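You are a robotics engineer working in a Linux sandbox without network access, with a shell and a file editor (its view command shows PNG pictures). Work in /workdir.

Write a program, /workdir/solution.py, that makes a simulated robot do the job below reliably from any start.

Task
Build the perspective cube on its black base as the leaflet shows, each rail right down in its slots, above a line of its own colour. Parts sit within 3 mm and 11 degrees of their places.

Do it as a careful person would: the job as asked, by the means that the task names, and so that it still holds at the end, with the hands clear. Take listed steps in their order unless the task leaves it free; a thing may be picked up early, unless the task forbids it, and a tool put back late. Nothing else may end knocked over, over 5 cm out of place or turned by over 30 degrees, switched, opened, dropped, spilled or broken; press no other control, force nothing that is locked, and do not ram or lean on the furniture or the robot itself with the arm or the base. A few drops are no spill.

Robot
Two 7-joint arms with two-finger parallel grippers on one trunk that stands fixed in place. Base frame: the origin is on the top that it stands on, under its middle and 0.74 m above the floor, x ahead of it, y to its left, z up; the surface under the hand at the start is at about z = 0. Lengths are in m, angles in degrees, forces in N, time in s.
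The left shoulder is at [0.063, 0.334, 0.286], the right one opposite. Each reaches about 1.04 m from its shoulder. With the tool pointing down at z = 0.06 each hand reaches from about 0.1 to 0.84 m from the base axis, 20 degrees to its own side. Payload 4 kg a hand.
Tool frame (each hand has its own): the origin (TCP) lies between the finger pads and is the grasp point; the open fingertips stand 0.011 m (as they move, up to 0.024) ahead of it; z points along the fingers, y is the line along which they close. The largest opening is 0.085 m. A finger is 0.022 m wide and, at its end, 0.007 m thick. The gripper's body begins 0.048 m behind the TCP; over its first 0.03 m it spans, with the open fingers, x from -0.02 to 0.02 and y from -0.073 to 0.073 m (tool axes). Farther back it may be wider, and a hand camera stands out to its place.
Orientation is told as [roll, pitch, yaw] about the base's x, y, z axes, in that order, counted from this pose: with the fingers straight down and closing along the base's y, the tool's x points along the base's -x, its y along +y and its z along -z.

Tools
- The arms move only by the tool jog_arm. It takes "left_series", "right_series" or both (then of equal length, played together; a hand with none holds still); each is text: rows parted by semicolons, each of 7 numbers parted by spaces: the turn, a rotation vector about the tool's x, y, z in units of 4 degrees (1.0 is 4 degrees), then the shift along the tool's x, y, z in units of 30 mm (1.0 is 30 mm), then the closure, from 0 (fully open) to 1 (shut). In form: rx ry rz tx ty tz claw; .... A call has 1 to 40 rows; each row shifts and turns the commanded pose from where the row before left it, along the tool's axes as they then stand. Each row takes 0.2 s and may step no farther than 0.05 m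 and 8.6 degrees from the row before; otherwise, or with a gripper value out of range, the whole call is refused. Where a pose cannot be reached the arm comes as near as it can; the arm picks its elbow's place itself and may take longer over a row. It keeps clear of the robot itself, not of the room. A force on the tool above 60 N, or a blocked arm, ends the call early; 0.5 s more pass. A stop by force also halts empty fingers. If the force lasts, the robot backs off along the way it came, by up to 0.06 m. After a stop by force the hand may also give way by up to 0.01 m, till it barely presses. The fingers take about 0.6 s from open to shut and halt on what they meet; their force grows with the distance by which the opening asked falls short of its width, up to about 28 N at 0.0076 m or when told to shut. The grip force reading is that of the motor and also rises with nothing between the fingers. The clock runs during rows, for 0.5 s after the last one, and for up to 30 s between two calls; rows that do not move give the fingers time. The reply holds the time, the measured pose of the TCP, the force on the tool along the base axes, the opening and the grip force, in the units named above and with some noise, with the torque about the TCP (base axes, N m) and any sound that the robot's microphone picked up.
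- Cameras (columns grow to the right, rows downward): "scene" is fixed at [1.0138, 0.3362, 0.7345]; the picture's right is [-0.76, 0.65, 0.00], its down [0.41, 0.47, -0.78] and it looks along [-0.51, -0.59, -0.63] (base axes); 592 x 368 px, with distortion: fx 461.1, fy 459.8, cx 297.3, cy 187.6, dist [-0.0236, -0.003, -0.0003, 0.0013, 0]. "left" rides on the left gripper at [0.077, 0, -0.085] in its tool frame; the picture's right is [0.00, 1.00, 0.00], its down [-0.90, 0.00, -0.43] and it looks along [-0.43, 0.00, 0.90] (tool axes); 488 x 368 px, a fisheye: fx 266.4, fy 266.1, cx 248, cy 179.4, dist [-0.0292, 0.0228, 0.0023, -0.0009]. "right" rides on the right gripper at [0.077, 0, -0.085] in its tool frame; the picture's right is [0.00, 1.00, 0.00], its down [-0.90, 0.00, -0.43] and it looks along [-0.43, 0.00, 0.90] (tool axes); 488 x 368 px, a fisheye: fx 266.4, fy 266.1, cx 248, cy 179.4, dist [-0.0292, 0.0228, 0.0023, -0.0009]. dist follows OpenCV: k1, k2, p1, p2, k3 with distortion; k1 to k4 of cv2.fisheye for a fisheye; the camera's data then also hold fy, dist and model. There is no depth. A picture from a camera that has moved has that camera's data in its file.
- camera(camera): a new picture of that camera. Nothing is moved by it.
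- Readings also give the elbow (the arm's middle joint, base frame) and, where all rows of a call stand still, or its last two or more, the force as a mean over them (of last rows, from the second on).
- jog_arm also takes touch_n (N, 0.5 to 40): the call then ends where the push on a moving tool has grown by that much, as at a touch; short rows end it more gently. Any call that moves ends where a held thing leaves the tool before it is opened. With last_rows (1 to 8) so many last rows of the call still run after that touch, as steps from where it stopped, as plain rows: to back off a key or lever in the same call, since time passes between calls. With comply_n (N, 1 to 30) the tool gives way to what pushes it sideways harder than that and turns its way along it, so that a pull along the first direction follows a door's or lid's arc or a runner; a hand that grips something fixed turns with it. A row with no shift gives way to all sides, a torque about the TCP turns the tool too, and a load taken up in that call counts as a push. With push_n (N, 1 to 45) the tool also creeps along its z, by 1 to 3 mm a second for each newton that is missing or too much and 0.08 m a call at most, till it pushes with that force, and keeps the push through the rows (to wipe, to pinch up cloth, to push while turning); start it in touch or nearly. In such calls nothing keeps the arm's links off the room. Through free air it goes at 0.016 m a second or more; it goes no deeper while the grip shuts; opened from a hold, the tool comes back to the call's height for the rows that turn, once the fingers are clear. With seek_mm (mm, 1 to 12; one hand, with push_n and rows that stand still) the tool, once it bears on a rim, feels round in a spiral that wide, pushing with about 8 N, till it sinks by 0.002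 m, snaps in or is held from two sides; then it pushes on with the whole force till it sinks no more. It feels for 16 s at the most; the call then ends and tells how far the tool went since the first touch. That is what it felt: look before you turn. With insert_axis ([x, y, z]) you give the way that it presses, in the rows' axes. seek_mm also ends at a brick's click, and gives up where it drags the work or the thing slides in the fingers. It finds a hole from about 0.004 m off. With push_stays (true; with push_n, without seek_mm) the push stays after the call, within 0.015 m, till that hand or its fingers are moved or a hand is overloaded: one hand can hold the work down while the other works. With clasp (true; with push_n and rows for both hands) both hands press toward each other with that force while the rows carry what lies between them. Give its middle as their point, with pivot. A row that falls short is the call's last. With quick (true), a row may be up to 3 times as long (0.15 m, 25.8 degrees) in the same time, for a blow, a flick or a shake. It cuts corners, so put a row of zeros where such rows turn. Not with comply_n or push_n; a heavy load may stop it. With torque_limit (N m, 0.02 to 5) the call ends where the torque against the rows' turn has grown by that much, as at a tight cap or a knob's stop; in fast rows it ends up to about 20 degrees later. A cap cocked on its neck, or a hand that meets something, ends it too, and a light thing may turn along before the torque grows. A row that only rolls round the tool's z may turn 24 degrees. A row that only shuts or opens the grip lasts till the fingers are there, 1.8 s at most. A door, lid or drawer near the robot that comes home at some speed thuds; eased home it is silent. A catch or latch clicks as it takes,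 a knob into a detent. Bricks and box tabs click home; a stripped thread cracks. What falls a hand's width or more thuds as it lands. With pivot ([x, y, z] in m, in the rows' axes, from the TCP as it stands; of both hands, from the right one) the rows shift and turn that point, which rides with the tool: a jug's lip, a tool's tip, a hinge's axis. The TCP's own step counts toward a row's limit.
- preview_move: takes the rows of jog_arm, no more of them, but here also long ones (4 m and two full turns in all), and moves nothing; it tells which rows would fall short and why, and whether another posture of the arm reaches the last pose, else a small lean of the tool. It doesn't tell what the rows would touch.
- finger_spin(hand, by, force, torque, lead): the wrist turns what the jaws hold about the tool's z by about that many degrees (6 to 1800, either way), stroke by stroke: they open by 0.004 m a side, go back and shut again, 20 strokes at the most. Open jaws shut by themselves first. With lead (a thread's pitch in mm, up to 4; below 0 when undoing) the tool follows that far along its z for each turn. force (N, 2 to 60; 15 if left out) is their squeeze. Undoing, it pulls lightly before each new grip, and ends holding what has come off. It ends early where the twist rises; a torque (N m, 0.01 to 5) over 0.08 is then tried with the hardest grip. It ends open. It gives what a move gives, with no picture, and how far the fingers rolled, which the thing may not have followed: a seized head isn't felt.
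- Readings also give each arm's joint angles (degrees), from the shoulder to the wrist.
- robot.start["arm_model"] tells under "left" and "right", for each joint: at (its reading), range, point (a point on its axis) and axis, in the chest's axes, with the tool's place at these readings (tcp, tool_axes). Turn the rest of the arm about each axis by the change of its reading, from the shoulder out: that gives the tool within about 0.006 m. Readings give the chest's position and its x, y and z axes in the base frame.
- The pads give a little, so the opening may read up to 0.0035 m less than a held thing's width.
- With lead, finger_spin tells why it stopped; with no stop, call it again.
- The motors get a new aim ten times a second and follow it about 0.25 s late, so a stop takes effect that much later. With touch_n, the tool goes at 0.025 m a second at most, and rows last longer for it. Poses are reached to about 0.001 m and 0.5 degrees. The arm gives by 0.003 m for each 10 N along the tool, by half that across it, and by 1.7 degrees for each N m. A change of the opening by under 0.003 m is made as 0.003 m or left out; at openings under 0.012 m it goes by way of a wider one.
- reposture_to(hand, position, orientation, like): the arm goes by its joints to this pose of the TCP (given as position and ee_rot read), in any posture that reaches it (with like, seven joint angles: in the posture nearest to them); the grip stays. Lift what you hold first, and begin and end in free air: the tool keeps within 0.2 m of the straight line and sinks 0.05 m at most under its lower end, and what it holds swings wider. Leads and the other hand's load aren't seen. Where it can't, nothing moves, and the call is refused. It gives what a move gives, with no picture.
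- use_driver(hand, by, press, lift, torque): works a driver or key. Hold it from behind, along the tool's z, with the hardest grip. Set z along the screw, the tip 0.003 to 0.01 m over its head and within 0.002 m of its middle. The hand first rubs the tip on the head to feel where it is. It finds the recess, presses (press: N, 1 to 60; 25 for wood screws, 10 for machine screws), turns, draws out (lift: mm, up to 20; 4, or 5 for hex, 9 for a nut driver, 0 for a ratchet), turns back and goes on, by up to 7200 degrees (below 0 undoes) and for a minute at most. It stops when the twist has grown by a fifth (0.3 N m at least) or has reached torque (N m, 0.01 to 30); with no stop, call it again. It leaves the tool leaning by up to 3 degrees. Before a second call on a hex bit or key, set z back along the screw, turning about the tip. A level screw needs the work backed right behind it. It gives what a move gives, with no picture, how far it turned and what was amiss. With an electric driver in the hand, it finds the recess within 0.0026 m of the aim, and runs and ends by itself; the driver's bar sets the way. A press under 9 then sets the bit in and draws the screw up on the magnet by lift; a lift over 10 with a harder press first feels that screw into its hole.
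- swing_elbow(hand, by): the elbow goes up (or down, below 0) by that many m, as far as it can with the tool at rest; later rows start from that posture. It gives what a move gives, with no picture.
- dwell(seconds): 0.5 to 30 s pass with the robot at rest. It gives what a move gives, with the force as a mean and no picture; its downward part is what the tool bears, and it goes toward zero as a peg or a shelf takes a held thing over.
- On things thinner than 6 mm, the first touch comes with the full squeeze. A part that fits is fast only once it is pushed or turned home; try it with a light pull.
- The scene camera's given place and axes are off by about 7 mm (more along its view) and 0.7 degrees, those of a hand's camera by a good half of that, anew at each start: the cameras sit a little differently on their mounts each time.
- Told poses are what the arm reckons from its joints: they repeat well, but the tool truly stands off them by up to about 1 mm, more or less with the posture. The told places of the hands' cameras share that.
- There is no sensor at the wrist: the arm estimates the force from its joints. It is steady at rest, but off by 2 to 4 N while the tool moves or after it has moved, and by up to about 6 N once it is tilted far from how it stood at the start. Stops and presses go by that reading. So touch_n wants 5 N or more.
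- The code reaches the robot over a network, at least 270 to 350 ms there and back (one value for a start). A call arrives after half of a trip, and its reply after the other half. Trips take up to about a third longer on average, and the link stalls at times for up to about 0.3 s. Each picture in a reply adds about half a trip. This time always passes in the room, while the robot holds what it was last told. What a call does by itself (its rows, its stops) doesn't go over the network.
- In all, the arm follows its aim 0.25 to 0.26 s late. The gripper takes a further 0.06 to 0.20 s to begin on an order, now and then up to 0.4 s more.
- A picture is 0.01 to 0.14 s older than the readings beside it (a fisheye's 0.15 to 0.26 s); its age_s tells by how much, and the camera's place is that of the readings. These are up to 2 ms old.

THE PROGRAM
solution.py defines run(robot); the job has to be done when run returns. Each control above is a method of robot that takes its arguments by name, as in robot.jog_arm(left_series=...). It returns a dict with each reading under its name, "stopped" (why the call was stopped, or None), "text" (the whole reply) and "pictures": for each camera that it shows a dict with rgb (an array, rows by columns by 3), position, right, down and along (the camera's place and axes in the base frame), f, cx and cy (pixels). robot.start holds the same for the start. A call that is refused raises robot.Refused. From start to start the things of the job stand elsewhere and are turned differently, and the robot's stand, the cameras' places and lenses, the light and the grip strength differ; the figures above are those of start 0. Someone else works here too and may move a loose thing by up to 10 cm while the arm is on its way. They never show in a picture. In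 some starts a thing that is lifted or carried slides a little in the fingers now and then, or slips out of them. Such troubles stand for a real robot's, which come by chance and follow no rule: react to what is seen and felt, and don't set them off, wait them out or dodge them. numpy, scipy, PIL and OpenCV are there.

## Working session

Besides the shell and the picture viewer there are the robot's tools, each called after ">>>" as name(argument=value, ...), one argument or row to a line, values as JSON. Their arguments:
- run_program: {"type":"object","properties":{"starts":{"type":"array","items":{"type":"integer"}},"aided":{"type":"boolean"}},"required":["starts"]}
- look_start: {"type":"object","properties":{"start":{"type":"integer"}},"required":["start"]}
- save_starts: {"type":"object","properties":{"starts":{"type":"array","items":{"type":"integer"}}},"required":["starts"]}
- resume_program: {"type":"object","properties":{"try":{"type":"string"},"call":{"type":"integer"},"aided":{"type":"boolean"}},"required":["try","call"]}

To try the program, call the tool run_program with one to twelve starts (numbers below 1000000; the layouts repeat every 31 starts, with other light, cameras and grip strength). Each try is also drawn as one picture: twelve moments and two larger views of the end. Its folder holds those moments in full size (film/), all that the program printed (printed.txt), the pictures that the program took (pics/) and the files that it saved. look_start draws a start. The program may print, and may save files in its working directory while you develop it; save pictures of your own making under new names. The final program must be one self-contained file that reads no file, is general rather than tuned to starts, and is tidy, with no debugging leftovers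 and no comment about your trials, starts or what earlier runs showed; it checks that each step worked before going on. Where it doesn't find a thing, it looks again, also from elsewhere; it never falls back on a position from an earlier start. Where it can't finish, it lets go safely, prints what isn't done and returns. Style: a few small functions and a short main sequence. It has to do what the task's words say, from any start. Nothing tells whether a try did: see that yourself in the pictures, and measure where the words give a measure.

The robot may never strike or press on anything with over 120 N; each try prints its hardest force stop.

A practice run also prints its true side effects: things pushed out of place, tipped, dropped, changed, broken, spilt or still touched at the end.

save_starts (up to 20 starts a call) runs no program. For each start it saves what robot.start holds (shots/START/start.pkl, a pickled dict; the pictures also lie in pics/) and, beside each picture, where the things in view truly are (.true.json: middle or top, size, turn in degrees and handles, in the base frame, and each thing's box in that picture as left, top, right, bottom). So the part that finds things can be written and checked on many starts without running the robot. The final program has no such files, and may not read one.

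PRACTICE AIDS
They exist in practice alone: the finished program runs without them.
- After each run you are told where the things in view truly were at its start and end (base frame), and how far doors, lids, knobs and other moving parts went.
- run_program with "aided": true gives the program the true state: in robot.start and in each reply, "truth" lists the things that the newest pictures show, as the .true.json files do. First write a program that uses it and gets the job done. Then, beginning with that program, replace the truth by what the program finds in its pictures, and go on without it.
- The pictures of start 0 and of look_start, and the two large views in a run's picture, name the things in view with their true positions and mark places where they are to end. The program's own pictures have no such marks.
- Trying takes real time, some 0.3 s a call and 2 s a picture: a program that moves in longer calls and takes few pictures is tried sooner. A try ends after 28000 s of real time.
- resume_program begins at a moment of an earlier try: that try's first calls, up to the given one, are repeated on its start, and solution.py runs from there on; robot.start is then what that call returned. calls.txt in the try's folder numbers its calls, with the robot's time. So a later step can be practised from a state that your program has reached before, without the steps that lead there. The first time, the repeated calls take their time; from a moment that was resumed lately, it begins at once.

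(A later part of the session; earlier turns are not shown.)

View /workdir/v/m0.png

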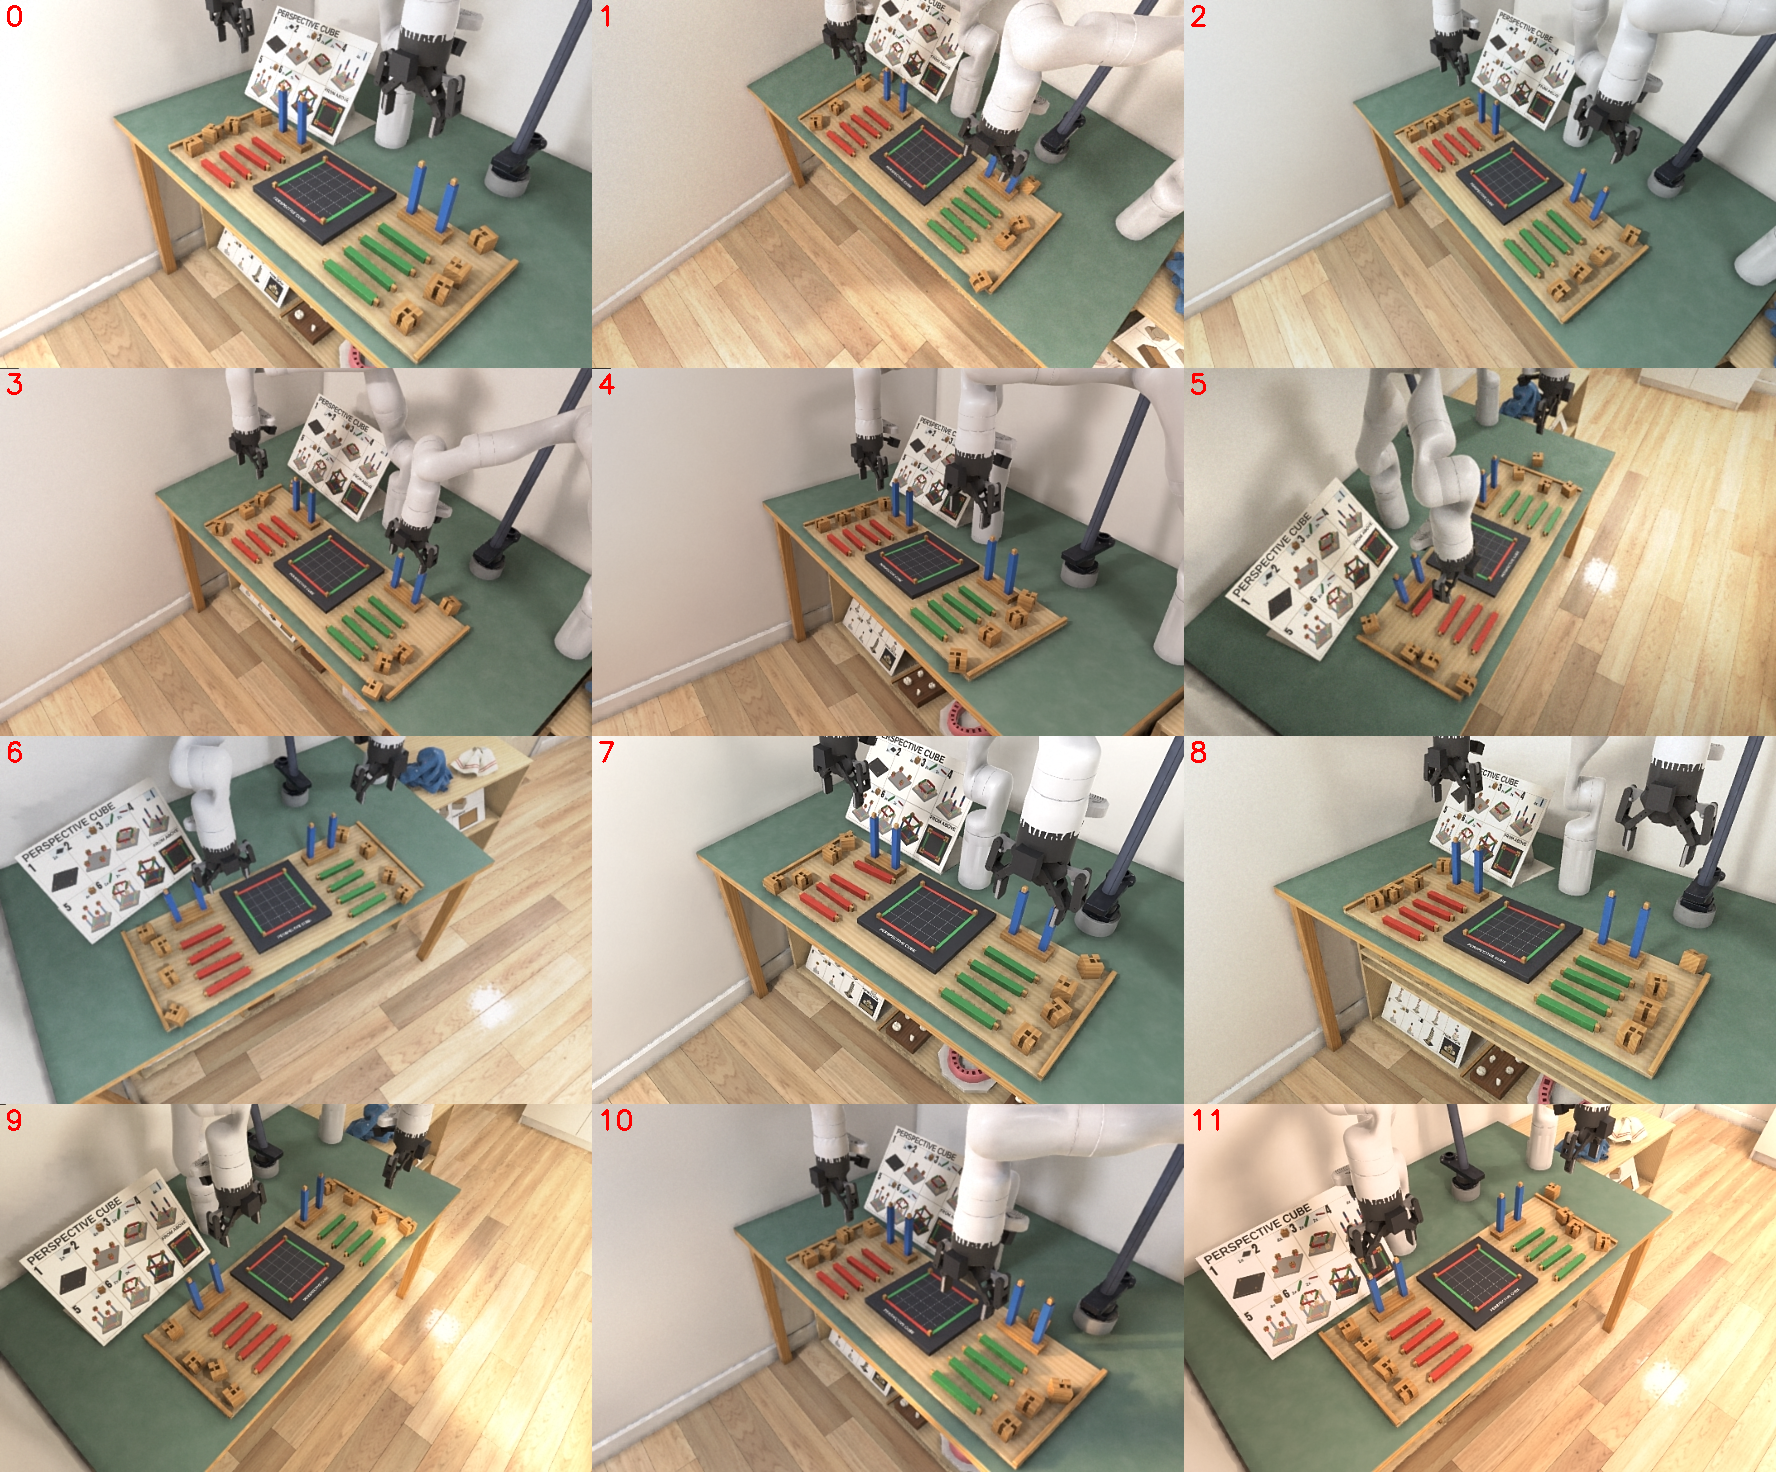

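View /workdir/v/a.png

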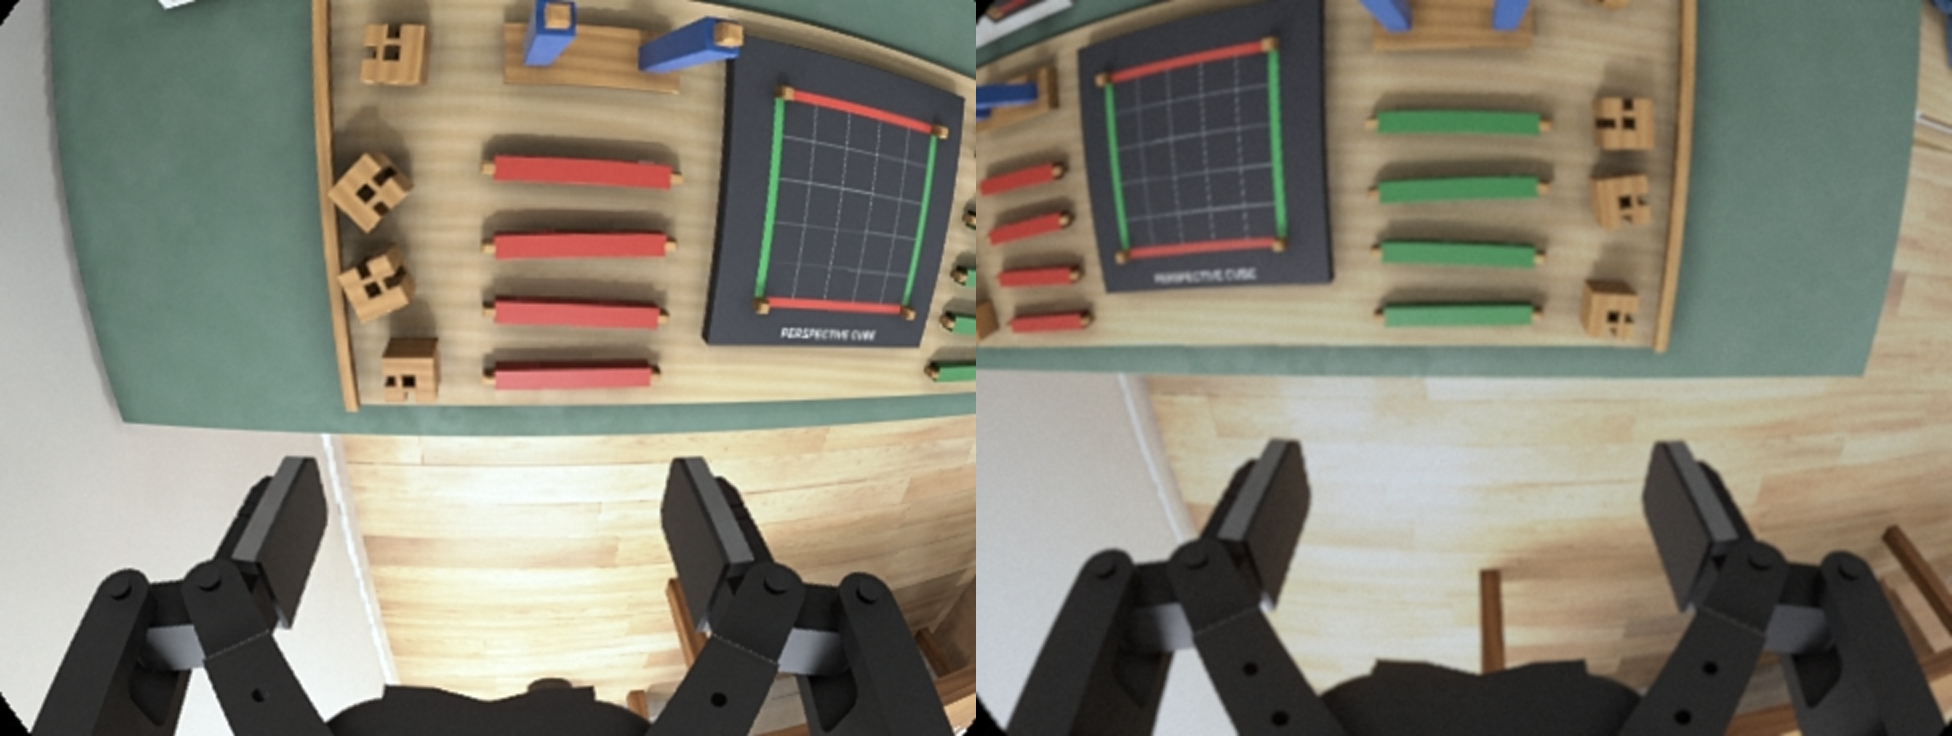

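```bash
cd /workdir; python3 -c "
import json,pickle, numpy as np
for i in range(31):
    th={}
    for c in ('scene','left','right'):
        for t in json.load(open(f'shots/{i}/pics/000_{c}.true.json'))['things']:
            th[(t['name'],tuple(t['centre']))]=t
    d=pickle.load(open(f'shots/{i}/start.pkl','rb'))
    print(i,'L',d['left_position'],d['left_ee_rot'],'R',d['right_position'],d['right_ee_rot'],d['chest position'], 'f',d['pictures']['left']['f'],d['pictures']['right']['f'],d['pictures']['left']['model'],d['pictures']['left']['rgb'].shape)
    for n in sorted(set(k[0] for k in th)):
        print('   ',n,' '.join('(%.3f %.3f %.3f %d%s)'%(*t['centre'],t['yaw'],' T%d'%t['tilt'] if t['tilt'] else '') for k,t in th.items() if k[0]==n))
"
```

```text
0 L [0.4593, -0.0188, 0.363] [0.0, 0.0, 0.0] R [0.427, -0.5645, 0.3164] [0.0, 0.0, 0.0] [-0.0001, 0.0, 0.2858] f 266.4 266.4 fisheye (368, 488, 3)
    corner block (0.535 -0.632 0.029 -90) (0.461 -0.653 0.029 112) (0.391 -0.653 0.029 42) (0.295 -0.632 0.029 174) (0.535 0.098 0.029 -2) (0.438 0.099 0.029 12) (0.375 0.098 0.029 -175) (0.253 0.082 0.029 -104)
    green rail (0.545 -0.032 0.018 -89) (0.490 -0.032 0.018 -92) (0.435 -0.032 0.018 -88) (0.380 -0.032 0.018 -91)
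    red rail (0.545 -0.502 0.018 -89) (0.490 -0.502 0.018 -92) (0.435 -0.502 0.018 -88) (0.380 -0.502 0.018 -91)
1 L [0.4593, -0.0135, 0.3625] [0.1, 0.0, -0.2] R [0.4249, -0.5092, 0.3074] [0.0, 0.0, 0.0] [0.0, 0.0, 0.2859] f 266.4 266.4 fisheye (368, 488, 3)
    corner block (0.500 -0.623 0.029 -43) (0.405 -0.632 0.029 5) (0.256 -0.653 0.029 -176) (0.161 -0.630 0.020 -62) (0.530 0.122 0.029 -109) (0.387 0.094 0.029 176) (0.318 0.094 0.029 -118) (0.181 0.036 0.027 171 T21)
    green rail (0.495 -0.032 0.018 -89) (0.440 -0.032 0.018 -92) (0.385 -0.032 0.018 -88) (0.330 -0.032 0.018 -91)
    red rail (0.495 -0.502 0.018 -89) (0.440 -0.502 0.018 -92) (0.385 -0.502 0.018 -88) (0.330 -0.502 0.018 -91)
2 L [0.3698, -0.0709, 0.3493] [-0.1, 0.0, 0.2] R [0.4232, -0.562, 0.2913] [0.0, 0.0, 0.0] [0.0001, 0.0002, 0.2858] f 266.4 266.4 fisheye (368, 488, 3)
    corner block (0.535 -0.682 0.029 -90) (0.455 -0.682 0.029 5) (0.386 -0.689 0.029 108) (0.295 -0.682 0.029 174) (0.535 0.048 0.029 -2) (0.455 0.048 0.029 -86) (0.375 0.048 0.029 -175) (0.261 0.057 0.029 17)
    green rail (0.545 -0.082 0.018 -89) (0.490 -0.082 0.018 -92) (0.435 -0.082 0.018 -88) (0.380 -0.082 0.018 -91)
    red rail (0.545 -0.552 0.018 -89) (0.490 -0.552 0.018 -92) (0.435 -0.552 0.018 -88) (0.380 -0.552 0.018 -91)
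3 L [0.3722, -0.0557, 0.2584] [0.0, 0.0, 0.0] R [0.4695, -0.5885, 0.2923] [0.0, 0.0, 0.0] [-0.0, 0.0001, 0.2859] f 266.4 266.4 fisheye (368, 488, 3)
    corner block (0.556 -0.685 0.029 -53) (0.435 -0.691 0.029 176) (0.356 -0.708 0.029 -67) (0.211 -0.690 0.020 -47) (0.592 0.069 0.026 -163 T17) (0.455 0.048 0.029 -86) (0.519 0.035 0.029 29) (0.228 0.029 0.026 -102 T17)
    green rail (0.545 -0.082 0.018 -89) (0.490 -0.082 0.018 -92) (0.435 -0.082 0.018 -88) (0.380 -0.082 0.018 -91)
    red rail (0.545 -0.552 0.018 -89) (0.490 -0.552 0.018 -92) (0.435 -0.552 0.018 -88) (0.380 -0.552 0.018 -91)
4 L [0.4594, -0.0033, 0.3637] [0.0, -0.1, -0.1] R [0.4191, -0.4571, 0.2595] [0.0, 0.0, 0.1] [-0.0, -0.0, 0.2858] f 266.4 266.4 fisheye (368, 488, 3)
    corner block (0.485 -0.682 0.029 -90) (0.405 -0.682 0.029 5) (0.325 -0.682 0.029 93) (0.229 -0.682 0.029 69) (0.525 0.067 0.029 -44) (0.405 0.048 0.029 -86) (0.304 0.040 0.029 -8) (0.231 0.008 0.029 112)
    green rail (0.495 -0.082 0.018 -89) (0.440 -0.082 0.018 -92) (0.385 -0.082 0.018 -88) (0.330 -0.082 0.018 -91)
    red rail (0.495 -0.552 0.018 -89) (0.440 -0.552 0.018 -92) (0.385 -0.552 0.018 -88) (0.330 -0.552 0.018 -91)
5 L [0.4567, -0.0509, 0.3627] [0.1, 0.0, 0.0] R [0.4876, -0.5785, 0.2792] [0.0, 0.0, 0.0] [-0.0001, 0.0001, 0.2859] f 266.4 266.4 fisheye (368, 488, 3)
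    corner block (0.575 -0.704 0.029 0) (0.463 -0.698 0.029 5) (0.406 -0.707 0.029 -3) (0.255 -0.696 0.029 141) (0.540 0.073 0.029 68) (0.455 0.048 0.029 -86) (0.343 0.060 0.029 30) (0.369 0.175 0.020 114)
    green rail (0.545 -0.082 0.018 -89) (0.490 -0.082 0.018 -92) (0.435 -0.082 0.018 -88) (0.380 -0.082 0.018 -91)
    red rail (0.545 -0.552 0.018 -89) (0.490 -0.552 0.018 -92) (0.435 -0.552 0.018 -88) (0.343 -0.542 0.018 -92)
6 L [0.4567, -0.0549, 0.3631] [-0.1, 0.0, 0.0] R [0.4296, -0.4565, 0.2595] [0.1, 0.0, 0.0] [-0.0001, -0.0, 0.2858] f 266.4 266.4 fisheye (368, 488, 3)
    corner block (0.564 -0.706 0.029 128) (0.455 -0.682 0.029 5) (0.357 -0.663 0.029 2) (0.295 -0.682 0.029 174) (0.577 0.031 0.029 -167) (0.497 0.038 0.029 -140) (0.375 0.048 0.029 -175) (0.272 0.018 0.029 -138)
    green rail (0.545 -0.082 0.018 -89) (0.490 -0.082 0.018 -92) (0.435 -0.082 0.018 -88) (0.380 -0.082 0.018 -91)
    red rail (0.545 -0.552 0.018 -89) (0.490 -0.552 0.018 -92) (0.435 -0.552 0.018 -88) (0.380 -0.552 0.018 -91)
7 L [0.4597, -0.0149, 0.3633] [0.0, 0.0, 0.0] R [0.3791, -0.4995, 0.3303] [0.0, 0.0, 0.0] [0.0, -0.0001, 0.2859] f 266.4 266.4 fisheye (368, 488, 3)
    corner block (0.468 -0.699 0.029 92) (0.407 -0.660 0.029 2) (0.275 -0.682 0.029 93) (0.201 -0.697 0.029 146) (0.435 0.048 0.029 -2) (0.340 0.063 0.029 -107) (0.275 0.048 0.029 -175) (0.175 0.060 0.029 134)
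    green rail (0.445 -0.082 0.018 -89) (0.390 -0.082 0.018 -92) (0.335 -0.082 0.018 -88) (0.280 -0.082 0.018 -91)
    red rail (0.445 -0.552 0.018 -89) (0.390 -0.552 0.018 -92) (0.335 -0.552 0.018 -88) (0.242 -0.547 0.018 96)
8 L [0.4601, -0.009, 0.3629] [-0.1, -0.1, -0.1] R [0.4416, -0.4647, 0.339] [0.0, -0.1, -0.1] [0.0001, 0.0, 0.2858] f 266.4 266.4 fisheye (368, 488, 3)
    corner block (0.516 -0.690 0.029 -19) (0.455 -0.682 0.029 5) (0.375 -0.682 0.029 93) (0.241 -0.686 0.029 -59) (0.535 0.048 0.029 -2) (0.455 0.048 0.029 -86) (0.370 0.032 0.029 22) (0.228 0.067 0.026 167 T17)
    green rail (0.545 -0.082 0.018 -89) (0.490 -0.082 0.018 -92) (0.435 -0.082 0.018 -88) (0.380 -0.082 0.018 -91)
    red rail (0.545 -0.552 0.018 -89) (0.490 -0.552 0.018 -92) (0.435 -0.552 0.018 -88) (0.380 -0.552 0.018 -91)
9 L [0.5418, -0.0395, 0.291] [0.0, 0.0, -0.1] R [0.404, -0.4835, 0.3426] [0.0, 0.0, 0.0] [0.0, -0.0, 0.2858] f 266.4 266.4 fisheye (368, 488, 3)
    corner block (0.552 -0.701 0.029 82) (0.475 -0.682 0.029 153) (0.411 -0.707 0.029 -89) (0.295 -0.682 0.029 174) (0.575 0.072 0.029 -14) (0.479 0.051 0.029 59) (0.352 0.063 0.029 89) (0.256 0.053 0.029 -108)
    green rail (0.545 -0.082 0.018 -89) (0.490 -0.082 0.018 -92) (0.435 -0.082 0.018 -88) (0.380 -0.082 0.018 -91)
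    red rail (0.545 -0.552 0.018 -89) (0.490 -0.552 0.018 -92) (0.435 -0.552 0.018 -88) (0.380 -0.552 0.018 -91)
10 L [0.4518, -0.0884, 0.2988] [-0.1, 0.1, 0.1] R [0.4209, -0.5229, 0.2679] [0.0, -0.2, -0.1] [0.0, -0.0001, 0.2858] f 266.4 266.4 fisheye (368, 488, 3)
    corner block (0.435 -0.682 0.029 -90) (0.370 -0.678 0.029 -154) (0.281 -0.709 0.029 91) (0.195 -0.682 0.029 174) (0.435 0.048 0.029 -2) (0.355 0.048 0.029 -86) (0.279 0.072 0.029 131) (0.132 -0.084 0.028 -138 T18)
    green rail (0.445 -0.082 0.018 -89) (0.390 -0.082 0.018 -92) (0.335 -0.082 0.018 -88) (0.280 -0.082 0.018 -91)
    red rail (0.445 -0.552 0.018 -89) (0.390 -0.552 0.018 -92) (0.335 -0.552 0.018 -88) (0.280 -0.552 0.018 -91)
11 L [0.4581, -0.0353, 0.363] [0.0, 0.0, 0.0] R [0.3931, -0.541, 0.3616] [0.0, 0.0, 0.0] [-0.0, 0.0, 0.2858] f 266.4 266.4 fisheye (368, 488, 3)
    corner block (0.485 -0.632 0.029 -90) (0.405 -0.632 0.029 5) (0.325 -0.632 0.029 93) (0.245 -0.632 0.029 174) (0.503 0.111 0.029 -53) (0.405 0.098 0.029 -86) (0.344 0.123 0.029 -17) (0.224 0.207 0.020 99)
    green rail (0.495 -0.032 0.018 -89) (0.440 -0.032 0.018 -92) (0.385 -0.032 0.018 -88) (0.330 -0.032 0.018 -91)
    red rail (0.495 -0.502 0.018 -89) (0.440 -0.502 0.018 -92) (0.385 -0.502 0.018 -88) (0.330 -0.502 0.018 -91)
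12 L [0.4549, -0.0673, 0.3631] [-0.1, 0.0, 0.0] R [0.4966, -0.5656, 0.2569] [-0.1, 0.0, 0.0] [0.0, -0.0, 0.2858] f 266.4 266.4 fisheye (368, 488, 3)
    corner block (0.535 -0.682 0.029 -90) (0.430 -0.666 0.029 5) (0.375 -0.682 0.029 93) (0.257 -0.688 0.029 62) (0.519 0.066 0.029 -26) (0.317 0.059 0.029 82) (0.375 0.048 0.029 -175) (0.227 -0.084 0.026 115 T15)
    green rail (0.545 -0.082 0.018 -89) (0.490 -0.082 0.018 -92) (0.435 -0.082 0.018 -88) (0.380 -0.082 0.018 -91)
    red rail (0.545 -0.552 0.018 -89) (0.490 -0.552 0.018 -92) (0.435 -0.552 0.018 -88) (0.380 -0.552 0.018 -91)
13 L [0.4595, -0.0194, 0.3628] [0.0, 0.0, 0.0] R [0.434, -0.5519, 0.254] [0.0, 0.1, 0.0] [0.0, 0.0001, 0.2858] f 266.4 266.4 fisheye (368, 488, 3)
    corner block (0.300 -0.701 0.029 102) (0.453 -0.710 0.029 88) (0.395 -0.675 0.029 -2) (0.209 -0.680 0.020 72) (0.575 0.054 0.029 -80) (0.455 0.048 0.029 -86) (0.332 0.077 0.029 103) (0.269 0.013 0.029 71)
    green rail (0.545 -0.082 0.018 -89) (0.490 -0.082 0.018 -92) (0.435 -0.082 0.018 -88) (0.380 -0.082 0.018 -91)
    red rail (0.545 -0.552 0.018 -89) (0.490 -0.552 0.018 -92) (0.435 -0.552 0.018 -88) (0.380 -0.552 0.018 -91)
14 L [0.4519, -0.0854, 0.2556] [0.0, 0.0, 0.0] R [0.4171, -0.4683, 0.2944] [0.1, 0.0, 0.0] [-0.0001, -0.0001, 0.2859] f 266.4 266.4 fisheye (368, 488, 3)
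    corner block (0.575 -0.696 0.029 130) (0.511 -0.668 0.029 176) (0.393 -0.681 0.029 -152) (0.199 -0.680 0.020 -88) (0.548 0.035 0.029 -2) (0.455 0.048 0.029 -86) (0.364 0.060 0.029 -48) (0.250 0.064 0.029 -87)
    green rail (0.545 -0.082 0.018 -89) (0.490 -0.082 0.018 -92) (0.435 -0.082 0.018 -88) (0.380 -0.082 0.018 -91)
    red rail (0.545 -0.552 0.018 -89) (0.490 -0.552 0.018 -92) (0.435 -0.552 0.018 -88) (0.359 -0.552 0.018 -79)
15 L [0.5376, -0.0764, 0.3094] [0.0, 0.0, -0.1] R [0.208, -0.7814, 0.2651] [0.0, -0.1, -0.1] [-0.0001, 0.0001, 0.2859] f 266.4 266.4 fisheye (368, 488, 3)
    corner block (0.421 -0.660 0.029 96) (0.355 -0.682 0.029 5) (0.291 -0.699 0.029 -92) (0.215 -0.694 0.029 16) (0.435 0.048 0.029 -2) (0.354 0.067 0.029 -66) (0.275 0.048 0.029 -175) (0.277 0.189 0.020 -155)
    green rail (0.445 -0.082 0.018 -89) (0.390 -0.082 0.018 -92) (0.335 -0.082 0.018 -88) (0.280 -0.082 0.018 -91)
    red rail (0.445 -0.552 0.018 -89) (0.390 -0.552 0.018 -92) (0.335 -0.552 0.018 -88) (0.280 -0.552 0.018 -91)
16 L [0.4524, -0.0848, 0.2768] [-0.1, 0.0, 0.0] R [0.3903, -0.6033, 0.3605] [0.0, 0.0, 0.0] [-0.0, 0.0, 0.2857] f 266.4 266.4 fisheye (368, 488, 3)
    corner block (0.471 -0.697 0.029 22) (0.355 -0.682 0.029 5) (0.267 -0.702 0.029 -120) (0.195 -0.682 0.029 174) (0.472 0.066 0.029 -44) (0.385 0.069 0.029 -26) (0.275 0.025 0.029 176) (0.309 0.190 0.020 -160)
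    green rail (0.445 -0.082 0.018 -89) (0.390 -0.082 0.018 -92) (0.335 -0.082 0.018 -88) (0.280 -0.082 0.018 -91)
    red rail (0.445 -0.552 0.018 -89) (0.390 -0.552 0.018 -92) (0.335 -0.552 0.018 -88) (0.280 -0.552 0.018 -91)
17 L [0.4538, -0.0734, 0.3631] [0.0, 0.0, 0.0] R [0.4614, -0.5953, 0.2548] [-0.2, 0.0, 0.0] [0.0001, 0.0001, 0.2856] f 266.4 266.4 fisheye (368, 488, 3)
    corner block (0.451 -0.681 0.029 24) (0.355 -0.682 0.029 5) (0.289 -0.701 0.029 -84) (0.218 -0.690 0.029 -109) (0.478 0.051 0.029 7) (0.334 0.075 0.029 72) (0.267 0.055 0.029 -177) (0.150 -0.085 0.029 -97)
    green rail (0.445 -0.082 0.018 -89) (0.390 -0.082 0.018 -92) (0.335 -0.082 0.018 -88) (0.280 -0.082 0.018 -91)
    red rail (0.445 -0.552 0.018 -89) (0.390 -0.552 0.018 -92) (0.335 -0.552 0.018 -88) (0.280 -0.552 0.018 -91)
18 L [0.5386, -0.0726, 0.3075] [0.0, 0.0, 0.0] R [0.4331, -0.504, 0.3305] [0.0, 0.0, -0.1] [-0.0002, -0.0001, 0.2859] f 266.4 266.4 fisheye (368, 488, 3)
    corner block (0.490 -0.640 0.029 -51) (0.386 -0.617 0.029 -32) (0.325 -0.632 0.029 93) (0.245 -0.632 0.029 174) (0.497 0.089 0.029 -83) (0.388 0.096 0.029 -8) (0.325 0.098 0.029 -175) (0.179 0.127 0.026 -82 T19)
    green rail (0.495 -0.032 0.018 -89) (0.440 -0.032 0.018 -92) (0.385 -0.032 0.018 -88) (0.330 -0.032 0.018 -91)
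    red rail (0.495 -0.502 0.018 -89) (0.440 -0.502 0.018 -92) (0.385 -0.502 0.018 -88) (0.330 -0.502 0.018 -91)
19 L [0.4517, -0.0862, 0.2929] [0.0, 0.0, 0.0] R [0.3771, -0.5012, 0.3229] [0.0, -0.1, 0.0] [-0.0, 0.0, 0.2856] f 266.4 266.4 fisheye (368, 488, 3)
    corner block (0.596 -0.672 0.026 -21 T14) (0.512 -0.666 0.029 -119) (0.229 -0.708 0.026 -86 T21) (0.295 -0.682 0.029 174) (0.479 0.067 0.029 98) (0.408 0.049 0.029 110) (0.342 0.048 0.029 -20) (0.264 0.079 0.029 92)
    green rail (0.545 -0.082 0.018 -89) (0.490 -0.082 0.018 -92) (0.435 -0.082 0.018 -88) (0.380 -0.082 0.018 -91)
    red rail (0.545 -0.552 0.018 -89) (0.490 -0.552 0.018 -92) (0.435 -0.552 0.018 -88) (0.380 -0.552 0.018 -91)
20 L [0.4568, -0.0538, 0.3635] [0.0, -0.1, -0.1] R [0.4092, -0.4754, 0.3562] [0.0, 0.0, 0.0] [-0.0002, 0.0, 0.2859] f 266.4 266.4 fisheye (368, 488, 3)
    corner block (0.574 -0.702 0.029 80) (0.455 -0.682 0.029 5) (0.375 -0.682 0.029 93) (0.227 -0.691 0.026 142 T15) (0.535 0.048 0.029 -2) (0.430 0.033 0.029 -3) (0.326 0.013 0.029 -91) (0.243 -0.002 0.029 -57)
    green rail (0.545 -0.082 0.018 -89) (0.490 -0.082 0.018 -92) (0.435 -0.082 0.018 -88) (0.380 -0.082 0.018 -91)
    red rail (0.545 -0.552 0.018 -89) (0.490 -0.552 0.018 -92) (0.435 -0.552 0.018 -88) (0.380 -0.552 0.018 -91)
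21 L [0.5419, -0.0439, 0.2929] [-0.1, 0.0, 0.0] R [0.3733, -0.5035, 0.3339] [0.0, 0.0, 0.1] [-0.0, 0.0, 0.2857] f 266.4 266.4 fisheye (368, 488, 3)
    corner block (0.414 -0.669 0.029 -72) (0.340 -0.705 0.029 -65) (0.273 -0.703 0.029 45) (0.195 -0.682 0.029 174) (0.472 0.042 0.029 102) (0.355 0.048 0.029 -86) (0.257 0.055 0.029 -168) (0.324 0.164 0.020 96)
    green rail (0.445 -0.082 0.018 -89) (0.390 -0.082 0.018 -92) (0.335 -0.082 0.018 -88) (0.280 -0.082 0.018 -91)
    red rail (0.445 -0.552 0.018 -89) (0.390 -0.552 0.018 -92) (0.335 -0.552 0.018 -88) (0.280 -0.552 0.018 -91)
22 L [0.4566, -0.0532, 0.3625] [0.0, 0.0, 0.0] R [0.421, -0.5374, 0.3357] [0.0, 0.1, -0.1] [-0.0, -0.0001, 0.2858] f 266.4 266.4 fisheye (368, 488, 3)
    corner block (0.485 -0.632 0.029 -90) (0.425 -0.654 0.029 157) (0.356 -0.623 0.029 -10) (0.245 -0.632 0.029 174) (0.463 0.101 0.029 101) (0.392 0.097 0.029 61) (0.325 0.098 0.029 -175) (0.204 0.216 0.020 -119)
    green rail (0.495 -0.032 0.018 -89) (0.440 -0.032 0.018 -92) (0.385 -0.032 0.018 -88) (0.330 -0.032 0.018 -91)
    red rail (0.495 -0.502 0.018 -89) (0.440 -0.502 0.018 -92) (0.385 -0.502 0.018 -88) (0.330 -0.502 0.018 -91)
23 L [0.4536, -0.0761, 0.3538] [0.0, 0.0, 0.0] R [0.3895, -0.5038, 0.3157] [0.0, 0.0, 0.0] [-0.0001, -0.0001, 0.286] f 266.4 266.4 fisheye (368, 488, 3)
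    corner block (0.535 -0.682 0.029 -90) (0.479 -0.714 0.029 87) (0.325 -0.703 0.029 158) (0.225 -0.693 0.025 -179 T18) (0.578 0.035 0.029 -135) (0.455 0.048 0.029 -86) (0.340 0.052 0.029 -136) (0.244 0.024 0.029 134)
    green rail (0.545 -0.082 0.018 -89) (0.490 -0.082 0.018 -92) (0.435 -0.082 0.018 -88) (0.380 -0.082 0.018 -91)
    red rail (0.545 -0.552 0.018 -89) (0.490 -0.552 0.018 -92) (0.435 -0.552 0.018 -88) (0.380 -0.552 0.018 -91)
24 L [0.5434, -0.02, 0.2795] [0.0, -0.1, 0.1] R [0.4243, -0.6217, 0.2543] [-0.1, 0.0, 0.0] [0.0, 0.0001, 0.2856] f 266.4 266.4 fisheye (368, 488, 3)
    corner block (0.468 -0.686 0.029 50) (0.355 -0.682 0.029 5) (0.287 -0.664 0.029 3) (0.195 -0.682 0.029 174) (0.444 0.073 0.029 -88) (0.376 0.038 0.029 137) (0.307 0.039 0.029 37) (0.213 0.160 0.020 91)
    green rail (0.445 -0.082 0.018 -89) (0.390 -0.082 0.018 -92) (0.335 -0.082 0.018 -88) (0.280 -0.082 0.018 -91)
    red rail (0.445 -0.552 0.018 -89) (0.390 -0.552 0.018 -92) (0.335 -0.552 0.018 -88) (0.280 -0.552 0.018 -91)
25 L [0.4592, -0.019, 0.3631] [0.0, 0.0, 0.0] R [0.4509, -0.6025, 0.3] [0.0, 0.0, 0.0] [-0.0001, 0.0002, 0.2859] f 266.4 266.4 fisheye (368, 488, 3)
    corner block (0.435 -0.682 0.029 -90) (0.347 -0.707 0.029 53) (0.275 -0.682 0.029 93) (0.195 -0.682 0.029 174) (0.468 0.036 0.029 -2) (0.406 0.076 0.029 177) (0.233 0.021 0.029 101) (0.274 0.164 0.020 -64)
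    green rail (0.445 -0.082 0.018 -89) (0.390 -0.082 0.018 -92) (0.335 -0.082 0.018 -88) (0.280 -0.082 0.018 -91)
    red rail (0.445 -0.552 0.018 -89) (0.390 -0.552 0.018 -92) (0.335 -0.552 0.018 -88) (0.280 -0.552 0.018 -91)
26 L [0.542, -0.0404, 0.2842] [0.0, -0.1, 0.0] R [0.4442, -0.5386, 0.3285] [-0.1, 0.1, 0.0] [0.0, 0.0, 0.2858] f 266.4 266.4 fisheye (368, 488, 3)
    corner block (0.591 -0.701 0.027 125 T15) (0.455 -0.682 0.029 5) (0.358 -0.704 0.029 135) (0.225 -0.689 0.025 87 T18) (0.580 0.045 0.029 6) (0.455 0.048 0.029 -86) (0.375 0.048 0.029 -175) (0.215 0.008 0.025 158 T15)
    green rail (0.545 -0.082 0.018 -89) (0.490 -0.082 0.018 -92) (0.435 -0.082 0.018 -88) (0.380 -0.082 0.018 -91)
    red rail (0.545 -0.552 0.018 -89) (0.490 -0.552 0.018 -92) (0.435 -0.552 0.018 -88) (0.380 -0.552 0.018 -91)
27 L [0.4547, -0.0725, 0.3633] [0.0, 0.0, -0.1] R [0.4144, -0.4704, 0.2881] [0.1, 0.0, 0.0] [-0.0, 0.0001, 0.2858] f 266.4 266.4 fisheye (368, 488, 3)
    corner block (0.467 -0.677 0.029 6) (0.340 -0.666 0.029 81) (0.275 -0.682 0.029 93) (0.117 -0.690 0.025 44 T11) (0.409 0.065 0.029 -119) (0.341 0.052 0.029 -174) (0.264 0.073 0.029 -29) (0.142 -0.058 0.029 163)
    green rail (0.445 -0.082 0.018 -89) (0.390 -0.082 0.018 -92) (0.335 -0.082 0.018 -88) (0.280 -0.082 0.018 -91)
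    red rail (0.445 -0.552 0.018 -89) (0.390 -0.552 0.018 -92) (0.335 -0.552 0.018 -88) (0.280 -0.552 0.018 -91)
28 L [0.4548, -0.0665, 0.3633] [-0.1, 0.1, 0.1] R [0.4054, -0.4783, 0.278] [0.1, 0.0, -0.1] [-0.0001, 0.0, 0.2857] f 266.4 266.4 fisheye (368, 488, 3)
    corner block (0.543 -0.701 0.029 25) (0.468 -0.670 0.029 -169) (0.375 -0.682 0.029 93) (0.247 -0.694 0.029 37) (0.572 0.066 0.029 171) (0.511 0.033 0.029 103) (0.375 0.048 0.029 -175) (0.304 0.071 0.029 -27)
    green rail (0.545 -0.082 0.018 -89) (0.490 -0.082 0.018 -92) (0.435 -0.082 0.018 -88) (0.380 -0.082 0.018 -91)
    red rail (0.545 -0.552 0.018 -89) (0.490 -0.552 0.018 -92) (0.435 -0.552 0.018 -88) (0.380 -0.552 0.018 -91)
29 L [0.4599, -0.0092, 0.3631] [0.0, 0.0, 0.0] R [0.3831, -0.5337, 0.3598] [0.0, 0.0, 0.0] [-0.0, 0.0001, 0.2858] f 266.4 266.4 fisheye (368, 488, 3)
    corner block (0.539 -0.703 0.029 51) (0.453 -0.705 0.029 63) (0.362 -0.671 0.029 -162) (0.222 -0.693 0.025 -75 T14) (0.590 0.070 0.027 157 T17) (0.312 0.064 0.029 162) (0.386 0.066 0.029 -113) (0.218 -0.027 0.024 -6 T15)
    green rail (0.545 -0.082 0.018 -89) (0.490 -0.082 0.018 -92) (0.435 -0.082 0.018 -88) (0.380 -0.082 0.018 -91)
    red rail (0.545 -0.552 0.018 -89) (0.490 -0.552 0.018 -92) (0.435 -0.552 0.018 -88) (0.380 -0.552 0.018 -91)
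30 L [0.4581, -0.0438, 0.3632] [0.0, 0.0, 0.0] R [0.4003, -0.5169, 0.2896] [0.0, 0.0, 0.0] [-0.0, 0.0, 0.2858] f 266.4 266.4 fisheye (368, 488, 3)
    corner block (0.535 -0.682 0.029 -90) (0.435 -0.683 0.029 -70) (0.336 -0.706 0.029 64) (0.213 -0.695 0.024 -165 T14) (0.537 0.067 0.029 -123) (0.455 0.048 0.029 -86) (0.353 0.080 0.029 -92) (0.230 -0.019 0.027 -4 T24)
    green rail (0.545 -0.082 0.018 -89) (0.490 -0.082 0.018 -92) (0.435 -0.082 0.018 -88) (0.380 -0.082 0.018 -91)
    red rail (0.545 -0.552 0.018 -89) (0.490 -0.552 0.018 -92) (0.435 -0.552 0.018 -88) (0.380 -0.552 0.018 -91)
```

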